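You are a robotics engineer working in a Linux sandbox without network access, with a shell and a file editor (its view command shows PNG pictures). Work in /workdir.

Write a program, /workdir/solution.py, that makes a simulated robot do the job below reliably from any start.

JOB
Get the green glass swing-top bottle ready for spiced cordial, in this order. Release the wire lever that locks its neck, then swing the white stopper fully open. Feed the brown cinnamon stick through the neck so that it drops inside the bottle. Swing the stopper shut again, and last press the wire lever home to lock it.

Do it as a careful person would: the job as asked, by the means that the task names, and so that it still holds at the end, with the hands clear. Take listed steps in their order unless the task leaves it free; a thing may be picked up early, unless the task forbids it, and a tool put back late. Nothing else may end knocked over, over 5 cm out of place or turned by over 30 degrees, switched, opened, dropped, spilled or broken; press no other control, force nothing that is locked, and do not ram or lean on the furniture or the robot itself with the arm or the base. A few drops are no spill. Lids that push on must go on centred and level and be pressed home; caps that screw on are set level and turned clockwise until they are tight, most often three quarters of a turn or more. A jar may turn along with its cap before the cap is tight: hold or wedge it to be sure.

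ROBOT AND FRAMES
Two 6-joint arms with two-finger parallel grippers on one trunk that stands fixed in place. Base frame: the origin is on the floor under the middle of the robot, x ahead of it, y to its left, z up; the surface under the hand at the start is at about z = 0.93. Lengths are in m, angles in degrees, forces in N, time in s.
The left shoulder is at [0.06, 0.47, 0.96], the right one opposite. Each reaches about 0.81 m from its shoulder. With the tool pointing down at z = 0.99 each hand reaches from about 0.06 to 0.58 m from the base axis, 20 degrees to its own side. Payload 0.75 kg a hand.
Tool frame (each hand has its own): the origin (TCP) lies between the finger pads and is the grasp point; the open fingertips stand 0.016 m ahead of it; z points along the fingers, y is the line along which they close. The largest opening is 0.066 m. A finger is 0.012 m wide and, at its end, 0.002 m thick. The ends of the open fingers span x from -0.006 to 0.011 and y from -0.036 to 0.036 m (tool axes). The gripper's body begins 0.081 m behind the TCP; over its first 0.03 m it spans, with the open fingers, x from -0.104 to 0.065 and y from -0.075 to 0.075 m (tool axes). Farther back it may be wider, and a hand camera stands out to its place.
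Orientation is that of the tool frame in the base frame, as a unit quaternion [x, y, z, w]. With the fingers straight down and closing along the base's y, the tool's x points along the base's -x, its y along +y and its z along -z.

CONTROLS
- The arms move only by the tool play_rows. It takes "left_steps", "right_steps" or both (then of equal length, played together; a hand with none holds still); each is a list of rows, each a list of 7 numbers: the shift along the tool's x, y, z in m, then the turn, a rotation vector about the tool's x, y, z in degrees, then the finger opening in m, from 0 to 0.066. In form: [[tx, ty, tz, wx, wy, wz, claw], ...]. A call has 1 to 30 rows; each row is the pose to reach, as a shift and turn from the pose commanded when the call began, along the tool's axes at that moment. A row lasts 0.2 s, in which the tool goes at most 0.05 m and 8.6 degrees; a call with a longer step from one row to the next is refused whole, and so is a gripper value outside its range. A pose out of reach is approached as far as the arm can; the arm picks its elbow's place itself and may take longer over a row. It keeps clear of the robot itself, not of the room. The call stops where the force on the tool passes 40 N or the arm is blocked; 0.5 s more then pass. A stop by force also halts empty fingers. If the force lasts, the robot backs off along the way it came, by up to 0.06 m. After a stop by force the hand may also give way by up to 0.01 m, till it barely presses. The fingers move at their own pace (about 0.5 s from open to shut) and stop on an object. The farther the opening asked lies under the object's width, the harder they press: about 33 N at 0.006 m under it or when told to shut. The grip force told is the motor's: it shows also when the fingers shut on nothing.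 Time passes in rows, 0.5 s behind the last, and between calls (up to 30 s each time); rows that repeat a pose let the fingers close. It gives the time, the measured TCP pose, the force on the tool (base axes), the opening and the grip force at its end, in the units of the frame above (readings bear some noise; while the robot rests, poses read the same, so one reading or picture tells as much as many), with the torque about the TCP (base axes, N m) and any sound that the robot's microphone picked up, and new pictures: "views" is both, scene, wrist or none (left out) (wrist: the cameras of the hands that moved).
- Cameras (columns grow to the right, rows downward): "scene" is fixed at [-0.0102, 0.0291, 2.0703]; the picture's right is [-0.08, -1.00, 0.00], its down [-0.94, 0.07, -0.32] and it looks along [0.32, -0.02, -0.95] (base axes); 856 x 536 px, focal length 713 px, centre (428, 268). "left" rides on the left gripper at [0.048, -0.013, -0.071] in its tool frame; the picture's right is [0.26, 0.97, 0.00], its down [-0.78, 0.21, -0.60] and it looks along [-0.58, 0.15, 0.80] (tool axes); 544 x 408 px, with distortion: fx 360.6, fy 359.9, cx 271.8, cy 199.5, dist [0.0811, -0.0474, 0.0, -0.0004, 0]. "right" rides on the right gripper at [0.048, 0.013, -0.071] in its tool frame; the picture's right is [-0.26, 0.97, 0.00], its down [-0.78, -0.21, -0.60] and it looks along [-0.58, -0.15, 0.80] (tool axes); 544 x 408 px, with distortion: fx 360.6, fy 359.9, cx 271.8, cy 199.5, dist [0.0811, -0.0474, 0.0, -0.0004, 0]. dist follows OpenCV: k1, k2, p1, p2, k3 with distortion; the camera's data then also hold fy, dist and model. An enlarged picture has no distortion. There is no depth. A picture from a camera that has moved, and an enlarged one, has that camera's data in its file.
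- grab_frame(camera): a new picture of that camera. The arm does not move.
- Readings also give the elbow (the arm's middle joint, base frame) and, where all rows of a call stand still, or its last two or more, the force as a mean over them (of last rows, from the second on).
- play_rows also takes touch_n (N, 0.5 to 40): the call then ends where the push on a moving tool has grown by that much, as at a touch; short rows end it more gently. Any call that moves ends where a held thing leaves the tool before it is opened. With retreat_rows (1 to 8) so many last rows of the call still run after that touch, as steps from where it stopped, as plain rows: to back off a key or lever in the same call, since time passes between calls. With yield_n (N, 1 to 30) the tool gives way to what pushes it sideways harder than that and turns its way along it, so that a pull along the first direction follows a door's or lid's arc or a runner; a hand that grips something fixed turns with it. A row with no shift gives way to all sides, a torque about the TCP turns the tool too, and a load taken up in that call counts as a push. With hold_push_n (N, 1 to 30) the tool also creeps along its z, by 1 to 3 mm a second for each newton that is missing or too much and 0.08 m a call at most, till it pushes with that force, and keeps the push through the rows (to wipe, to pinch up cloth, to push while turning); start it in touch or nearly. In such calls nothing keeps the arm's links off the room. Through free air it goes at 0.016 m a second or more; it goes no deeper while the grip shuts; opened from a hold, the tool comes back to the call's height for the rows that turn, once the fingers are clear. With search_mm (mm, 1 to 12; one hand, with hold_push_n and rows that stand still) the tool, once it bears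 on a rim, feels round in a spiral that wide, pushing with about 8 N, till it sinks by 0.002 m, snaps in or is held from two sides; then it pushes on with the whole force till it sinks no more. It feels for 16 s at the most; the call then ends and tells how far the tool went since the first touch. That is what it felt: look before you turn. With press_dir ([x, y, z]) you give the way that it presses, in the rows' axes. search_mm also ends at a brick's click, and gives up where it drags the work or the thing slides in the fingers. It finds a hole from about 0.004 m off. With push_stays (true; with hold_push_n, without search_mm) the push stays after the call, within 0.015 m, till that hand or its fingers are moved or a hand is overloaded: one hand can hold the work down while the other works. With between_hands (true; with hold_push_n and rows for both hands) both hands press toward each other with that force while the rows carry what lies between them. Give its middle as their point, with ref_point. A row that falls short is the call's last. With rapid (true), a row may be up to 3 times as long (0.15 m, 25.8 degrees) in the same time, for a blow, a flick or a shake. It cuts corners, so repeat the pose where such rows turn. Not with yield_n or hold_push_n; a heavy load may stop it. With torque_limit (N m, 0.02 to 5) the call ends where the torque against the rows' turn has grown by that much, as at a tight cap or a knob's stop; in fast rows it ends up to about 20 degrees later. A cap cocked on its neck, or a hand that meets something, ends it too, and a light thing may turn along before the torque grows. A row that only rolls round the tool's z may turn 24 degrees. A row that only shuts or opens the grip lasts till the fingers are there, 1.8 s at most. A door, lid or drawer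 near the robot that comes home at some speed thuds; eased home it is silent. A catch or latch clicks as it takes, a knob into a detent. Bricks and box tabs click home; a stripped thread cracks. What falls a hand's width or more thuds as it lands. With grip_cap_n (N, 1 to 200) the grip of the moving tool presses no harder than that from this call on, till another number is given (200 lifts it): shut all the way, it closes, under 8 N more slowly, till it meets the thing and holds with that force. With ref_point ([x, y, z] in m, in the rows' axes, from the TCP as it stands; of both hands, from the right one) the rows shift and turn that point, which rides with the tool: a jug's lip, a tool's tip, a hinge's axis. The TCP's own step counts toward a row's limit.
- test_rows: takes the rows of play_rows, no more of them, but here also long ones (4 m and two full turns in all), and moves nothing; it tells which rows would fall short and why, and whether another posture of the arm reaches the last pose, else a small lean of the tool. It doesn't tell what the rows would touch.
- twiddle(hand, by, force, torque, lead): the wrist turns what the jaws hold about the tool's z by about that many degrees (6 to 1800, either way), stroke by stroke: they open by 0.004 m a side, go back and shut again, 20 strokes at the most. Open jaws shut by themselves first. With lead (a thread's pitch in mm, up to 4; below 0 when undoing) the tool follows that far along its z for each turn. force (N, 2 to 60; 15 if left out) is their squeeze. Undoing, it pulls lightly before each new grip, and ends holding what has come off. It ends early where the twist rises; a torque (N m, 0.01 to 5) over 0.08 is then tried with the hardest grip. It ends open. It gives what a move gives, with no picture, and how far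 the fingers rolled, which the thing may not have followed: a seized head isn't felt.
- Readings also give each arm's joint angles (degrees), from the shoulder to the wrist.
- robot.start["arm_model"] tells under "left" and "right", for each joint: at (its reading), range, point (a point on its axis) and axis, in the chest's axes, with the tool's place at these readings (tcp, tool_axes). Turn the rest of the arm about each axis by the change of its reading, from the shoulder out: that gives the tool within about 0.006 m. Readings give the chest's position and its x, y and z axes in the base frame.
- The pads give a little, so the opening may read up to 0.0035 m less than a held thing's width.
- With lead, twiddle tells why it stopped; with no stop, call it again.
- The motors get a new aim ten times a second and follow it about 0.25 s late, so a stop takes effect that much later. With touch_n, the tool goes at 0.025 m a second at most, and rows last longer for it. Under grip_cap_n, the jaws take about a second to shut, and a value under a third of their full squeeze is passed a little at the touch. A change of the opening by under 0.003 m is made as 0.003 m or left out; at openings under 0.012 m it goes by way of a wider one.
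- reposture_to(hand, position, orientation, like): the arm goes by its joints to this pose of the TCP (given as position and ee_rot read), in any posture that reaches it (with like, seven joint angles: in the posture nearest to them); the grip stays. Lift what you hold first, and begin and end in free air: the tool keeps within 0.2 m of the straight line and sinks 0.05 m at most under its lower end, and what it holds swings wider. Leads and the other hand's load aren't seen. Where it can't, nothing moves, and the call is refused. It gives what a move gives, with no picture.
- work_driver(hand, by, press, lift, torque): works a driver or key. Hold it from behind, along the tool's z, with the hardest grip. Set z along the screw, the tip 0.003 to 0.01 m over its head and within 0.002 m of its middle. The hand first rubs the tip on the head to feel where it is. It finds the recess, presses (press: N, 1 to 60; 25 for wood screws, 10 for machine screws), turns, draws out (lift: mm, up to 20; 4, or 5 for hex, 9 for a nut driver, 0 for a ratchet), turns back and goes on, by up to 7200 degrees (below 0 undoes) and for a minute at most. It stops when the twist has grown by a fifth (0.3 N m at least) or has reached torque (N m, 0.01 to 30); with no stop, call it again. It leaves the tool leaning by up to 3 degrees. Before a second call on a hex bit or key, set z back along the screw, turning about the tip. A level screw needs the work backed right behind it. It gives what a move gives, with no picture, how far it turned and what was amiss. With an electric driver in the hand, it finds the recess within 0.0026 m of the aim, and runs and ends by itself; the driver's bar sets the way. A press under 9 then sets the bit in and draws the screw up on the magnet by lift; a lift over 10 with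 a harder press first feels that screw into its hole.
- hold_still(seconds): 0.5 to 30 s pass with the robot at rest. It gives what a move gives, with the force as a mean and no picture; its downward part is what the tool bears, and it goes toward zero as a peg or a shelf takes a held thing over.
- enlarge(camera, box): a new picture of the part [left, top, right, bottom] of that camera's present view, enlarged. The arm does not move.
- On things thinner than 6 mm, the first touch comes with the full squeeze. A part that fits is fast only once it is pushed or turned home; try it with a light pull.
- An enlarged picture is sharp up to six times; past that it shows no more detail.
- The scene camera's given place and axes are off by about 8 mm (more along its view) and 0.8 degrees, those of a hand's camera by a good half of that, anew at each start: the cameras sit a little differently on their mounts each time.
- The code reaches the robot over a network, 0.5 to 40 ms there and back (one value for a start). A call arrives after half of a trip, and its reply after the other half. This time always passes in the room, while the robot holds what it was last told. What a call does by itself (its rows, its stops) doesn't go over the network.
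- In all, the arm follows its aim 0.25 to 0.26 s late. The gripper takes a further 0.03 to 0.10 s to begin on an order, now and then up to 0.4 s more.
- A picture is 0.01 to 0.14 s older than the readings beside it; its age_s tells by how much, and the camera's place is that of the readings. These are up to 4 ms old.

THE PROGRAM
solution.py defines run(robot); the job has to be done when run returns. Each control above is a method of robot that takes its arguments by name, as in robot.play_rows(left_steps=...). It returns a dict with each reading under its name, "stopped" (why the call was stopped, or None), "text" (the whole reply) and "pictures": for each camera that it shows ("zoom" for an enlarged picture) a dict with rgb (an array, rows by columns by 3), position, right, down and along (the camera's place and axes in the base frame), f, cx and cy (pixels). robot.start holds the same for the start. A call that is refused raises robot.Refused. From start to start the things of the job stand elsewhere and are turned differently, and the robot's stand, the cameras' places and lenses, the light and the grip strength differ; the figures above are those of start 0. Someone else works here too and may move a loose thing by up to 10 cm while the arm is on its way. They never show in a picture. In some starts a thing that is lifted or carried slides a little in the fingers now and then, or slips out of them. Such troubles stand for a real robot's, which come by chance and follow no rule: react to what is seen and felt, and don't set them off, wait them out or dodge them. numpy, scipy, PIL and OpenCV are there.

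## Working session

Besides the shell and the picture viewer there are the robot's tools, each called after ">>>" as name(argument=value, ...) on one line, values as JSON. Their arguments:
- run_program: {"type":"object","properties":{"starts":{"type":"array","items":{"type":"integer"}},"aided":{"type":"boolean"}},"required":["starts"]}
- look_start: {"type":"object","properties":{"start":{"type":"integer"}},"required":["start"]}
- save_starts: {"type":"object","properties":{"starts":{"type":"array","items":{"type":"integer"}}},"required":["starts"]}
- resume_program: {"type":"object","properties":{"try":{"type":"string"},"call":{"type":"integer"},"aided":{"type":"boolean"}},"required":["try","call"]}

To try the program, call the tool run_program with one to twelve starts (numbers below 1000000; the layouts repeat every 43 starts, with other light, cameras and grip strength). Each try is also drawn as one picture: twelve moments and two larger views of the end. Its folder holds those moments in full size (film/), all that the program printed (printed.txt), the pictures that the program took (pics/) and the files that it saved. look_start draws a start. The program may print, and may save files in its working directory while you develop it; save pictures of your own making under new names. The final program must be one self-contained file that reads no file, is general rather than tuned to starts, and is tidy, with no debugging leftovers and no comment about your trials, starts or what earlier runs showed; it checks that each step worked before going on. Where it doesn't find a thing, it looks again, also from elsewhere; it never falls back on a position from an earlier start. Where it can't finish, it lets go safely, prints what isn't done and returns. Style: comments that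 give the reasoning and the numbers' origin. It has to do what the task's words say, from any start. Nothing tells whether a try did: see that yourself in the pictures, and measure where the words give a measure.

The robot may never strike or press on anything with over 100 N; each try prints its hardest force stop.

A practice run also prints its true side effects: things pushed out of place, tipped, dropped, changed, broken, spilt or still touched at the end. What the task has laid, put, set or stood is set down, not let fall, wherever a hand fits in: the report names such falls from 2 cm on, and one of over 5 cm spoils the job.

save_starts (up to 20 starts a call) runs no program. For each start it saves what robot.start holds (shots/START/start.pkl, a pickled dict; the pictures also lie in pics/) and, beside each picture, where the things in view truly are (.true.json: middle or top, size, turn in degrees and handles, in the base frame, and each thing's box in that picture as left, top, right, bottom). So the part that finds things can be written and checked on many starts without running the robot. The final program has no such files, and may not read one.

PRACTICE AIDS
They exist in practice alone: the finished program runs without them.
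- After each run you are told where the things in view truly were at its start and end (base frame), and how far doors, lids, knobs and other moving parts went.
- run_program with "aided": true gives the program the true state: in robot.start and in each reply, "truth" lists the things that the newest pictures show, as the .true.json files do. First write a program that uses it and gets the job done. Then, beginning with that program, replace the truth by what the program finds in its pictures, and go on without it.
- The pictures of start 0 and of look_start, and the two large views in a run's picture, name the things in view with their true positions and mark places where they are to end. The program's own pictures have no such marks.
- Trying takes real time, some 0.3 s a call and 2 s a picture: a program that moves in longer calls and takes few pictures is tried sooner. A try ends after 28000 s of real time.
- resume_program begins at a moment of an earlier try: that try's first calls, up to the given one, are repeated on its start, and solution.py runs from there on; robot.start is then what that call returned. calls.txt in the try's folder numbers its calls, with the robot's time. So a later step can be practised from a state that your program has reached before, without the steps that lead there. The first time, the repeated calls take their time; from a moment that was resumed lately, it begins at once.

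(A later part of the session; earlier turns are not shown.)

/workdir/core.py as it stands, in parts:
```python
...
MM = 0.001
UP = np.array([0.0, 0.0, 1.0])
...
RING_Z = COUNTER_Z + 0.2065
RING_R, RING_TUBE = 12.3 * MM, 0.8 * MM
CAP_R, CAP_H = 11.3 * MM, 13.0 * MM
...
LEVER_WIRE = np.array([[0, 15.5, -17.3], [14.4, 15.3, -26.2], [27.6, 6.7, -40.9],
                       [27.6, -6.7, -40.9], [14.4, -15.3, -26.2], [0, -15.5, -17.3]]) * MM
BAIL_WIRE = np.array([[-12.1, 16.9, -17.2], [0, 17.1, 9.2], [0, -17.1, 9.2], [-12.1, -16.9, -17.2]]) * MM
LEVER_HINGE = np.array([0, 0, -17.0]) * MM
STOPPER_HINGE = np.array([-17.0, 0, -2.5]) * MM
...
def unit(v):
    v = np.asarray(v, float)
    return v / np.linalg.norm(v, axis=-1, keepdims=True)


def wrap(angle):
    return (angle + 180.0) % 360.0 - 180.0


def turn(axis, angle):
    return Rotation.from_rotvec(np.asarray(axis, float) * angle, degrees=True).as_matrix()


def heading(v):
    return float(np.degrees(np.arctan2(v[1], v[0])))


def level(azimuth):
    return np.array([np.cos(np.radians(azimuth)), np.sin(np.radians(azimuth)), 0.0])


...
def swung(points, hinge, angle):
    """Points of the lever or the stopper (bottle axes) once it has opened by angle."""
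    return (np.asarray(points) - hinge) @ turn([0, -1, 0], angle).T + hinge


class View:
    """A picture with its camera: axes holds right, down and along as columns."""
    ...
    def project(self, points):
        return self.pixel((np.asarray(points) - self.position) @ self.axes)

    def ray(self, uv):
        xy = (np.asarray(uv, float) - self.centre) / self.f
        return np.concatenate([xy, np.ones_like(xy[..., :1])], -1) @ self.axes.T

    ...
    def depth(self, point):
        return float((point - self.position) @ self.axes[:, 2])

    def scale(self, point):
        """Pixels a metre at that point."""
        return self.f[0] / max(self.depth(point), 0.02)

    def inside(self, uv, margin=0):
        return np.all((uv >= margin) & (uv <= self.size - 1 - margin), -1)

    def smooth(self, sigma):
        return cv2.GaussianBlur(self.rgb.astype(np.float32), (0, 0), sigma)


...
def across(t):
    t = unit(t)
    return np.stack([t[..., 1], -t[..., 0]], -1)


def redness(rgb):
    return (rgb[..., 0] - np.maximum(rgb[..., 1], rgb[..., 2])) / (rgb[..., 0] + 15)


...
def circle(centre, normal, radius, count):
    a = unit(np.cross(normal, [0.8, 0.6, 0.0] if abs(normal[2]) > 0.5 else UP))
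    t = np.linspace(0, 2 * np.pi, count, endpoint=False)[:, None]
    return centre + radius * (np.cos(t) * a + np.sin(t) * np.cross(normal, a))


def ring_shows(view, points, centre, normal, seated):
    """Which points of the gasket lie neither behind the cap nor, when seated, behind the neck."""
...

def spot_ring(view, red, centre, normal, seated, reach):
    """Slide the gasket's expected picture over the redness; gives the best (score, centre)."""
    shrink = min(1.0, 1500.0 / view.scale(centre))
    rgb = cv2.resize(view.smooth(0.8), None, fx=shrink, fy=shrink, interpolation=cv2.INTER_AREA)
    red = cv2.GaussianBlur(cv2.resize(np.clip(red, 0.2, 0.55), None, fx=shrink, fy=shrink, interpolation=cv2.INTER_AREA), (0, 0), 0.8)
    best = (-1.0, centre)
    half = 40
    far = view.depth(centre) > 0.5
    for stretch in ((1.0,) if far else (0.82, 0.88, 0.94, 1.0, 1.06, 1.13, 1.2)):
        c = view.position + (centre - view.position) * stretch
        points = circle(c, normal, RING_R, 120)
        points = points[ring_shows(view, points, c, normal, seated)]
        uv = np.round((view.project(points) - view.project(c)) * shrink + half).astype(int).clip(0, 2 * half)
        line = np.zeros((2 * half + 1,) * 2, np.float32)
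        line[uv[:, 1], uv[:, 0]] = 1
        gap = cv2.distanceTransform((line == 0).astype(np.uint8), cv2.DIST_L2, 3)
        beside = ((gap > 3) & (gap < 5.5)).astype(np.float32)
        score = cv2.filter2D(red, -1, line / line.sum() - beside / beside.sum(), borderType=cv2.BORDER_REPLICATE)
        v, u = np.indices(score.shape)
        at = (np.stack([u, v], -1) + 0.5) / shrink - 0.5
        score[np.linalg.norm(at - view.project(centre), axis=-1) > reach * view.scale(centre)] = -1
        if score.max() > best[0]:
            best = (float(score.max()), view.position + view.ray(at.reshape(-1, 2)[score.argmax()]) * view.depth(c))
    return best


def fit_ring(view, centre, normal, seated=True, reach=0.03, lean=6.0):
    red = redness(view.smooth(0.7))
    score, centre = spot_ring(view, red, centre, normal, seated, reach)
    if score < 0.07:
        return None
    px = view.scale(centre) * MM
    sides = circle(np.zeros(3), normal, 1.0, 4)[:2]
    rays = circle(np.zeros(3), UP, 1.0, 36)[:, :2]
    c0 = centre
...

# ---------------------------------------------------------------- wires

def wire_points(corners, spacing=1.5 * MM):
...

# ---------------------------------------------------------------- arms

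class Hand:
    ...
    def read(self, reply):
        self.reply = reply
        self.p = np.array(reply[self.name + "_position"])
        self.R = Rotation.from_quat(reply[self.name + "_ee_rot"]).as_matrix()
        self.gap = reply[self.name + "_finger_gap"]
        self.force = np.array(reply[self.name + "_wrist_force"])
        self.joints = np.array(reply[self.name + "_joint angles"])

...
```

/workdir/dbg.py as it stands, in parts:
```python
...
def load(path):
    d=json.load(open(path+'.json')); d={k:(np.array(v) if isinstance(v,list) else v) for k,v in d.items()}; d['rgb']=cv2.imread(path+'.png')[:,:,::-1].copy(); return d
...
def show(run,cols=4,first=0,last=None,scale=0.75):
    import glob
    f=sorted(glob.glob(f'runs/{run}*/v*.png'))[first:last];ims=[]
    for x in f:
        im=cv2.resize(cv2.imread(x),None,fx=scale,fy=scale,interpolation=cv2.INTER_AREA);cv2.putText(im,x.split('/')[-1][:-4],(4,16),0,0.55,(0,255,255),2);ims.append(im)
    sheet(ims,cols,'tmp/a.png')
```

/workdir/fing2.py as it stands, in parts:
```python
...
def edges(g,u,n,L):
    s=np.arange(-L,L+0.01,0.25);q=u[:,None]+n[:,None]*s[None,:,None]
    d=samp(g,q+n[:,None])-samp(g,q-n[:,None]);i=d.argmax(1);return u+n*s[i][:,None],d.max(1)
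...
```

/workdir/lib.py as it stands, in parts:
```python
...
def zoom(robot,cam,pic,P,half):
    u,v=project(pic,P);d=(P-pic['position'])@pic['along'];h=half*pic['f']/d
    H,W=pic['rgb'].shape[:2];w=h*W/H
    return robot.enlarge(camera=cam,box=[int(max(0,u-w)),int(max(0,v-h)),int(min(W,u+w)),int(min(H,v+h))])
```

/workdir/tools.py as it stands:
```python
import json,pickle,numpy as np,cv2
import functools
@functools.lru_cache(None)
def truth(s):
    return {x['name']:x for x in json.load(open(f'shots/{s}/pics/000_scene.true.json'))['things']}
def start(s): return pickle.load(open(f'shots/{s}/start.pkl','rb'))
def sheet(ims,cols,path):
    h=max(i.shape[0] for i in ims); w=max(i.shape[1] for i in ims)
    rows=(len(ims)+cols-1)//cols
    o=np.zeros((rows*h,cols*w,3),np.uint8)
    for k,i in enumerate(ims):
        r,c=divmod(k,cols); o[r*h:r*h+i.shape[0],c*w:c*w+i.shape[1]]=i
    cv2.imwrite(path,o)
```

```bash
cd /workdir; head -30 runs/008_start16/printed.txt | cut -c1-220; python3 -c "
from dbg import *; show('008',4,0,8)"
```

```text
1.0 [ 0.0503 -0.0149 -0.0757]
0.9571428571428572 [ 0.0429  0.0125 -0.0632]
   settle [-0.5871 -1.6186  2.5   ] [-0.0871  0.0814  0.5   ]
left t=5.2 p=[0.3745 0.1155 1.066 ] e=[ 0.6  1.4 -2.7] f=[-10.2   5.6  -0.1] gap=0.066 q=[  27.7    7.1    0.   120.2  110.9   63.9 -132.2] []
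left sees [ 0.3915 -0.0922  1.2006] d [  7.5 -98.2  64.1] tilt [-1.9 20.1] 0.93 0.14 psi 142.0  lever=-0.0 stopper=-0.0 bottle [0.384, 0.006, 1.032] yaw -112.0 tilt 0  stick [0.451, -0.047, 0.934] yaw 0.0 tilt 0
no ring
   settle [ 0.9535 -0.1463  1.6975] [0.4535 0.3537 0.1975]
left t=8.1 p=[ 0.3858 -0.0328  1.1304] e=[-0.8  1.2 -4. ] f=[-9.7 11.9 -3.1] gap=0.066 q=[  44.6   17.8    0.    90.6  109.3   43.5 -116.8] []
no ring
no ring
   settle [-0.1676 -0.6511 -1.6025] [-0.9676  0.4489 -0.7025]
   settle [-0.9676  0.4489 -0.7025] [-0.9676  0.5489 -0.7025]
   settle [-0.9676  0.5489 -0.7025] [-0.3676  1.2489 -1.1025]
   settle [-0.3676  1.2489 -1.1025] [-0.3676  0.6489  0.9975]
left t=12.9 p=[ 0.3888 -0.058   1.1296] e=[ 2.3 -0.5 -1.1] f=[ 3.9 -3.2  5.1] gap=0.066 q=[  46.6   21.5    0.    85.1  109.1   41.  -115.6] []
left sees [ 0.4282 -0.3136  1.3399] d [  36.8 -221.4  139.3] tilt [-15.1  14.5] 0.89 0.08 psi 168.0  lever=-0.0 stopper=-0.0 bottle [0.384, -0.006, 1.035] yaw -112.0 tilt 7  stick [0.451, -0.047, 0.934] yaw 0.0 tilt 0
no ring
   settle [  19.6633 -133.8128   82.7395] [  19.4633 -133.5128   83.5395]
   settle [  19.4633 -133.5128   83.5395] [  19.0633 -133.6128   82.0395]
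   settle [  19.0633 -133.6128   82.0395] [  18.8633 -133.7128   82.2395]
   settle [  18.8633 -133.7128   82.2395] [  18.7633 -133.8128   82.2395]
left t=20.9 p=[ 0.4104 -0.1782  1.1922] e=[ -38.8  153.8 -102.2] f=[-4.3  2.8  4.3] gap=0.066 q=[ 53.6  55.2   0.   12.7  56.7  37.9 -51. ] []
no ring
left t=22.7 p=[ 0.4106 -0.178   1.192 ] e=[ -38.6  154.  -102.4] f=[-3.5  2.   4.4] gap=0.0 q=[ 53.6  55.5   0.   12.   56.4  38.1 -50.5] []
no ring
scene  lever=0.1 stopper=0.0 bottle [0.011, -0.647, 0.032] yaw -80.0 tilt 91  stick [0.451, -0.047, 0.934] yaw 0.0 tilt 0
   settle [-0.7369  0.6459 -2.4   ] [-0.2369  0.2459 -0.4   ]
right t=27.0 p=[ 0.3207 -0.0829  1.1229] e=[ 0.9 -0.8  2.6] f=[ 0.5 -0.4  8. ] gap=0.066 q=[ 47.6  -9.4   0.  127.7 142.2  34.1 -58.4] []
no ring
no ring
```

View /workdir/tmp/a.png

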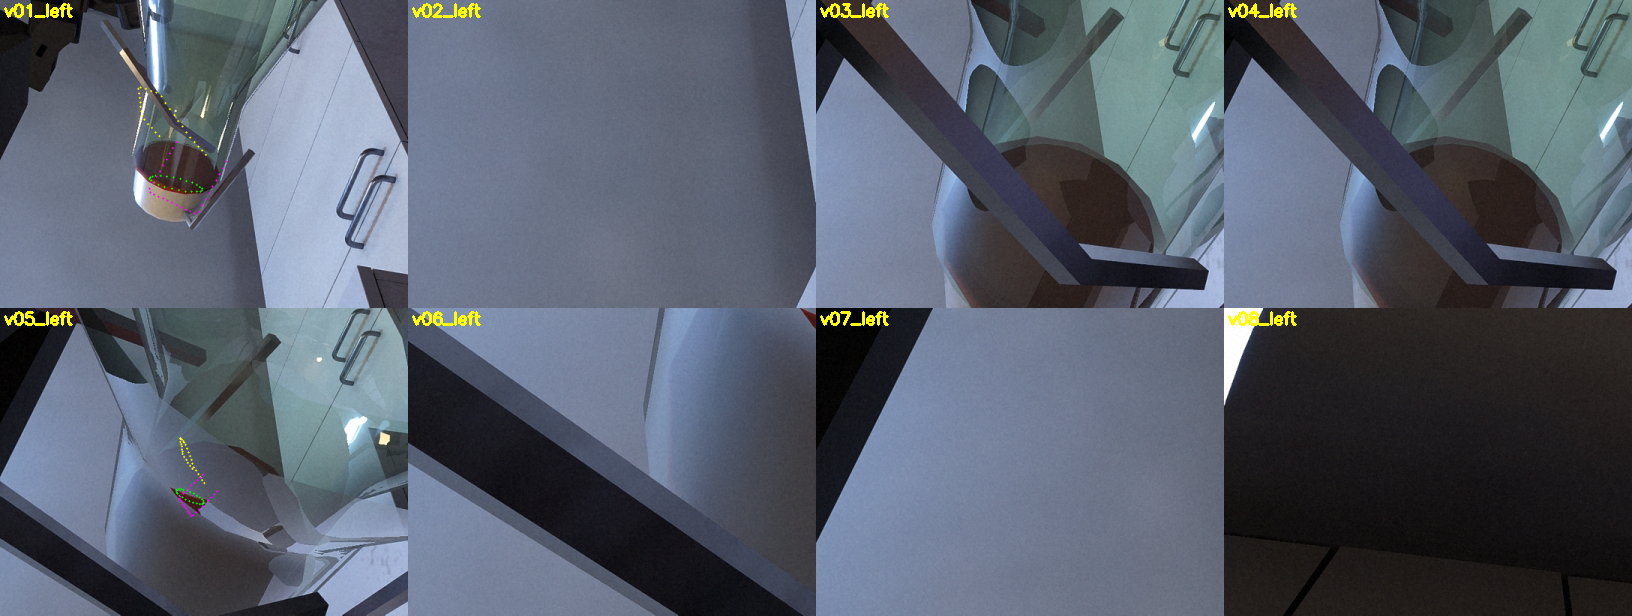

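```bash
cd /workdir
python3 - <<'E'
s=open('core.py').read()
a=s.index("def fit_ring(view");b=s.index("# ---------------------------------------------------------------- wires")
s=s[:a]+s[b:]
a=s.index("def spot_ring(");b=s.index("# ---------------------------------------------------------------- wires")
s=s[:a]+'''def spot_ring(view, centre, normal, seated, reach, stretches, count):
    """Slide the gasket's expected picture over the redness; gives the best few (score, centre)."""
    shrink = min(1.0, 1500.0 / view.scale(centre))
    red = cv2.resize(np.clip(redness(view.smooth(0.7)), 0.2, 0.55), None, fx=shrink, fy=shrink, interpolation=cv2.INTER_AREA)
    red = cv2.GaussianBlur(red, (0, 0), 0.8)
    at = (np.stack(np.indices(red.shape)[::-1], -1) + 0.5) / shrink - 0.5
    half, scores = 40, []
    for stretch in stretches:
        c = view.position + (centre - view.position) * stretch
        points = circle(c, normal, RING_R, 120)
        points = points[ring_shows(view, points, c, normal, seated)]
        uv = np.round((view.project(points) - view.project(c)) * shrink + half).astype(int).clip(0, 2 * half)
        line = np.zeros((2 * half + 1,) * 2, np.float32)
        line[uv[:, 1], uv[:, 0]] = 1
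        gap = cv2.distanceTransform((line == 0).astype(np.uint8), cv2.DIST_L2, 3)
        beside = ((gap > 3) & (gap < 5.5)).astype(np.float32)
        scores.append(cv2.filter2D(red, -1, line / line.sum() - beside / beside.sum(), borderType=cv2.BORDER_REPLICATE))
    score, stretch = np.max(scores, 0), np.array(stretches)[np.argmax(scores, 0)]
    score[np.linalg.norm(at - view.project(centre), axis=-1) > reach * view.scale(centre)] = -1
    found = []
    for _ in range(count):
        k = np.unravel_index(score.argmax(), score.shape)
        if score[k] < max([0.03] + [0.5 * s for s, _ in found]):
            break
        found.append((float(score[k]), view.position + view.ray(at[k]) * view.depth(centre) * stretch[k]))
        score[np.linalg.norm(at - at[k], axis=-1) < 4 * MM * view.scale(centre)] = -1
    return found


'''+s[b:]
a=s.index("# ---------------------------------------------------------------- arms")
s=s[:a]+'''# ---------------------------------------------------------------- whole bottle

CAP_PROFILE = np.array([[11.8, 1.0], [11.2, 10.5], [10.2, 12.6], [8.0, 13.5]]) * MM
GLASS_PROFILE = np.array([[14.0, -2.0], [14.0, -24.0], [34.0, -90.0], [34.0, -150.0]]) * MM
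WIRE_HALF = 1.1 * MM


class Bottle:
    """The bottle's pose (origin at the seated gasket, x toward the lever) and its two hinge angles."""

    def __init__(self, origin, axes, lever=0.0, stopper=0.0, match=None):
        self.origin, self.axes, self.lever, self.stopper, self.match = origin, axes, lever, stopper, match

    def at(self, point):
        return self.origin + np.asarray(point) @ self.axes.T

    @property
    def facing(self):
        return heading(self.axes[:, 0])

    @property
    def gasket(self):
        return self.at(swung(np.zeros(3), STOPPER_HINGE, self.stopper)), self.axes @ turn([0, -1, 0], self.stopper) @ UP


def cap_outline(eye):
    """The cap's silhouette seen from eye (stopper's axes), less the part that borders on the gasket."""
    points = np.vstack([circle(UP * z, UP, r, 60) for r, z in CAP_PROFILE])
    sight = unit(UP * CAP_H / 2 - eye)
    flat = unit(points - eye) @ circle(np.zeros(3), sight, 1.0, 4)[:2].T
    hull = points[cv2.convexHull(flat.astype(np.float32), returnPoints=False)[:, 0]]
    hull = np.vstack([hull, hull[:1]])
    along = np.r_[0, np.cumsum(np.linalg.norm(np.diff(hull, axis=0), axis=1))]
    t = np.arange(0, along[-1], 1.2 * MM)
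    points = np.stack([np.interp(t, along, hull[:, k]) for k in range(3)], 1)
    runs = unit(np.roll(points, -1, 0) - np.roll(points, 1, 0)) * MM
    keep = points[:, 2] > 2 * MM
    return points[keep], runs[keep]


def glass_outline(eye):
    """The two sides of neck, shoulder and body, as far as they have a silhouette from eye."""
    points, runs = [np.zeros((0, 3))], [np.zeros((0, 3))]
    for (r0, z0), (r1, z1) in zip(GLASS_PROFILE, GLASS_PROFILE[1:]):
        cosine = (r0 + (r1 - r0) * (eye[2] - z0) / (z1 - z0)) / np.hypot(eye[0], eye[1])
        for side in (-1, 1) if abs(cosine) < 0.9 else ():
            out = level(heading(eye) + side * np.degrees(np.arccos(cosine)))
            p, d = wire_points(np.array([out * r0 + UP * z0, out * r1 + UP * z1]), 2.5 * MM)
            points.append(p)
            runs.append(d)
    return np.vstack(points), np.vstack(runs)


def behind_cap(points, eye):
    path = points[:, None] + unit(eye - points)[:, None] * np.arange(0, 70, 2)[:, None] * MM
    return ((np.hypot(path[..., 0], path[..., 1]) < CAP_R + MM) & (path[..., 2] > -MM) & (path[..., 2] < CAP_H)).any(1)


def outlines(view, bottle):
    """What should show of the bottle: name -> (points, their runs), in the bottle's axes, as it stands."""
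    eye = (view.position - bottle.origin) @ bottle.axes
    to_stopper = lambda p: swung(p, STOPPER_HINGE, -bottle.stopper)
    from_stopper = lambda p, d: (swung(p, STOPPER_HINGE, bottle.stopper), swung(d, 0, bottle.stopper))
    parts = {"cap": from_stopper(*cap_outline(to_stopper(eye))), "glass": glass_outline(eye)}
    for name, corners in (("lever", swung(LEVER_WIRE, LEVER_HINGE, bottle.lever)),
                          ("bail", swung(BAIL_WIRE, STOPPER_HINGE, bottle.stopper))):
        points, runs = wire_points(corners, 2 * MM)
        side = np.cross(runs, unit(points - eye))
        keep = np.linalg.norm(side, axis=1) > 0.3 * MM
        side = unit(side[keep]) * WIRE_HALF
        parts[name] = np.vstack([points[keep] + side, points[keep] - side]), np.vstack([runs[keep]] * 2)
    for name in ("glass", "lever", "bail"):
        keep = ~behind_cap(to_stopper(parts[name][0]), to_stopper(eye))
        parts[name] = parts[name][0][keep], parts[name][1][keep]
    ring = circle(np.zeros(3), UP, RING_R, 60)
    ring = ring[ring_shows(view, bottle.at(swung(ring, STOPPER_HINGE, bottle.stopper)), *bottle.gasket, bottle.stopper < 20)]
    parts["ring"] = from_stopper(ring, unit(np.cross(UP, ring)) * MM)
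    for name, (points, runs) in parts.items():
        keep = view.inside(view.project(bottle.at(points)), 3)
        parts[name] = points[keep], runs[keep]
    return parts


def edge_field(view, sigma):
    """Per pixel the colour gradient's tensor (xx, xy, yy), scaled so that any clear edge counts near 1."""
    colour = np.log(view.smooth(0.7) + 20)
    gx, gy = cv2.Sobel(colour, -1, 1, 0, scale=0.125), cv2.Sobel(colour, -1, 0, 1, scale=0.125)
    field = np.stack([(gx * gx).sum(2), (gx * gy).sum(2), (gy * gy).sum(2)], -1)
    strength = np.sqrt(field[..., 0] + field[..., 2])
    field *= (1 / ((strength + 1e-6) * (strength + 0.08)))[..., None]
    return cv2.GaussianBlur(field, (0, 0), sigma)


def look_up(image, uv):
    uv = uv.astype(np.float32)
    return cv2.remap(image, uv[..., 0], uv[..., 1], cv2.INTER_LINEAR, borderMode=cv2.BORDER_CONSTANT)


PART_WEIGHT = {"ring": 1.5, "cap": 1.5, "lever": 1.0, "bail": 1.0, "glass": 0.7}


def refine(view, bottle, spread):
    """Cross-entropy search for the pose whose outlines lie best on the picture's edges."""
    rng = np.random.default_rng(0)
    px = view.scale(bottle.origin) * MM
    pivot = np.array([0, 0, -10.0]) * MM
    sight = unit(bottle.origin - view.position)
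    shift_axes = np.vstack([circle(np.zeros(3), sight, 1.0, 4)[:2], sight]) * MM
    spread = np.array(spread, float)
    first = bottle
    red = np.clip((redness(view.smooth(0.7)) - 0.2) / 0.3, 0, 1)

    def poses(x):
        axes = Rotation.from_rotvec(x[:, 3:6], degrees=True).as_matrix() @ first.axes
        origin = first.at(pivot) + x[:, :3] @ shift_axes - axes @ pivot
        return origin, axes, first.lever + x[:, 6], first.stopper + x[:, 7]

    mean, cover = np.zeros(8), np.diag(spread ** 2)
    for blur, rounds in ((0.9, 5), (0.45, 5), (0.2, 7)):
        sigma = max(blur * px, 0.6)
        field = edge_field(view, sigma)
        band = cv2.GaussianBlur(red, (0, 0), max(sigma, 0.4 * px))
        band -= cv2.GaussianBlur(red, (0, 0), 3 * px)
        parts = outlines(view, bottle)
        normals = {name: across(view.project(bottle.at(p + d)) - view.project(bottle.at(p))) for name, (p, d) in parts.items()}

        def matches(x):
            origin, axes, lever, stopper = poses(x)
            out = {}
            for name, (points, _) in parts.items():
                if len(points) == 0:
                    continue
                hinge, angle = {"lever": (LEVER_HINGE, lever - bottle.lever), "glass": (np.zeros(3), 0 * lever)}.get(
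                    name, (STOPPER_HINGE, stopper - bottle.stopper))
                swing = axes @ Rotation.from_rotvec(np.outer(angle, [0, -1, 0]), degrees=True).as_matrix()
                uv = view.project((origin + axes @ hinge)[:, None] + (points - hinge) @ swing.transpose(0, 2, 1))
                if name == "ring":
                    out[name] = look_up(band, uv)
                else:
                    t, (nx, ny) = look_up(field, uv), normals[name].T
                    out[name] = (t[..., 0] - t[..., 2]) * (nx * nx - ny * ny) + 4 * t[..., 1] * nx * ny
            return out

        for _ in range(rounds):
            x = mean + rng.standard_normal((300, 8)) @ np.linalg.cholesky(cover + np.diag((0.02 * spread) ** 2 + 1e-12)).T
            score = sum(PART_WEIGHT[name] * m.sum(1) for name, m in matches(x).items())
            score = score - 0.5 * ((x / (spread + 1e-5)) ** 2).sum(1)
            best = x[np.argsort(-score)[:30]]
            cover = 0.35 * cover + 0.65 * (best - mean).T @ (best - mean) / len(best)
            mean = best.mean(0)
        bottle = Bottle(*(v[0] for v in poses(mean[None])))
    found = matches(mean[None])
    bottle.match = {name: float(m.mean()) for name, m in found.items()}
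    bottle.score = sum(PART_WEIGHT[name] * m.sum() for name, m in found.items()) / sum(PART_WEIGHT[name] * m.size for name, m in found.items())
    return bottle


def fit_bottle(view, guess, reach, lean=4.0, lever=1.0, stopper=0.5):
    centre, normal = guess.gasket
    stretch = min(0.6 * reach / view.depth(centre), 0.15)
    starts = [c for _, c in spot_ring(view, centre, normal, guess.stopper < 20, reach, np.linspace(1 - stretch, 1 + stretch, 5), 3)]
    if reach < 0.012:
        starts.append(centre)
    spread = [1.5, 1.5, min(0.4 * reach / MM, 6), lean, lean, max(lean, 3), lever, stopper]
    fits = [refine(view, Bottle(guess.origin + c - centre, guess.axes, guess.lever, guess.stopper), spread) for c in starts]
    return max(fits, key=lambda b: b.score, default=None)


'''+s[a:]
open('core.py','w').write(s)
s=open('dbg.py').read()
s+='''
def draw(view,b):
    im=view.rgb[:,:,::-1].copy()
    for (k,(p,d)),col in zip(outlines(view,b).items(),((255,0,0),(255,255,0),(0,255,255),(255,0,255),(0,255,0))):
        for u in view.project(b.at(p)): cv2.circle(im,tuple(np.round(u).astype(int)),1,col,-1)
    return im
def bs(b): return f"{b.origin} tilt {np.degrees(b.axes[:2,2]).round(1)} psi {b.facing:.1f} lev {b.lever:.1f} stop {b.stopper:.1f} S {b.score:.2f} "+' '.join(f'{k[0]}{v:.2f}' for k,v in (b.match or {}).items())
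'''
open('dbg.py','w').write(s)
E
cat > t1.py <<'E'
from dbg import *
import time,glob
L=[(f'runs/005_start0/pics/{k}_zoom',0) for k in ('002','004','007','009')]
L+=[(f[:-4],31) for f in sorted(glob.glob('runs/006_start31/pics/*zoom.png'))[4:10:2]]
L+=[(sorted(glob.glob('runs/008_start16/pics/*zoom.png'))[0][:-4],16)]
L+=[(f'runs/007_start{s}/pics/001_zoom',s) for s in (1,4,17,39)]
if __name__=='__main__':
  ims=[];out=[]
  for p,s in L:
    v=View(load(p));t=truth(s)['apple bottle'];c0=np.array([*t['centre'][:2],RING_Z]);t0=time.time()
    far=v.depth(c0)>0.5
    b=fit_bottle(v,Bottle(c0,turn(UP,t['yaw']-90)),0.035,lean=0.5 if far else 4)
    if b is None: print(p,'none');continue
    print(s,((b.origin-c0)*1000).round(1),bs(b)[24:],wrap(t['yaw']-90),round(time.time()-t0,2));out.append((v,b))
    im=draw(v,b)
    if far: u=v.project(b.origin).astype(int);im=im[max(0,u[1]-200):u[1]+200,u[0]-270:u[0]+270]
    ims.append(im)
  sheet(ims[:9],3,'tmp/a.png');pickle.dump(out,open('tmp/fits.pkl','wb'))
E
python3 t1.py
```

```text
0 [ 9.6 -0.4  8.3] ] tilt [-1.4 -3.8] psi 163.7 lev -1.7 stop 0.4 S 0.49 c0.54 g0.36 l0.47 b0.42 r0.63 167.0 0.5
0 [-10.1   6.8  19.8] ] tilt [-0.4 -5.4] psi 167.8 lev -0.5 stop -0.2 S 0.51 c0.53 g0.32 l0.51 b0.57 r0.60 167.0 0.47
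0 [ -3.3 -10.3   5.2] ] tilt [-2.8  1.1] psi 165.2 lev 0.5 stop -0.1 S 0.48 c0.39 g0.46 l0.49 b0.44 r0.64 167.0 0.48
0 [-2.2 -7.3 -5.7] ] tilt [-0.4 -0.5] psi 167.0 lev -1.6 stop -0.4 S 0.53 c0.61 g0.40 l0.55 b0.55 r0.46 167.0 0.45
31 [ 0.9  3.9 -8.7] ] tilt [-0.3  0.9] psi -130.8 lev 0.9 stop -0.1 S 0.46 c0.28 g0.26 l0.43 b0.55 r0.71 -131.0 0.5
31 [ 1.2  3.8 -8.1] ] tilt [0.4 1.1] psi -130.9 lev 0.3 stop -0.3 S 0.39 c0.26 g0.13 l0.27 b0.56 r0.68 -131.0 0.53
31 [0.7 5.  2.4] ] tilt [-1.2 -3. ] psi -129.6 lev 1.3 stop 0.1 S 0.39 c0.62 g0.38 l0.30 b0.23 r0.45 -131.0 0.51
16 [ -2.6 -13.8   3.4] ] tilt [-1.9  0.5] psi 155.9 lev -0.3 stop -0.6 S 0.38 c0.50 g0.45 l0.37 b0.32 r0.27 158.0 0.31
1 [-16.8  23.6  -2.8] ilt [ 0.4 -1.1] psi -94.3 lev -1.3 stop -0.2 S 0.50 c0.77 g0.41 l0.55 b0.25 r0.51 -94.0 0.28
4 [ -1.4  -0.9 -12.4] ilt [0. 0.] psi 63.3 lev -1.3 stop 0.1 S 0.49 c0.70 g0.31 l0.43 b0.46 r0.58 64.0 0.27
17 [ 14.7  -1.2 -12.4] ilt [-0.6  0.7] psi 18.7 lev -0.4 stop -0.0 S 0.47 c0.65 g0.29 l0.50 b0.46 r0.49 18.0 0.26
39 [  2.2   5.  -16.6] ] tilt [ 0.1 -0.3] psi -6.3 lev -0.4 stop 0.0 S 0.43 c0.52 g0.41 l0.39 b0.29 r0.55 -7.0 0.25
```

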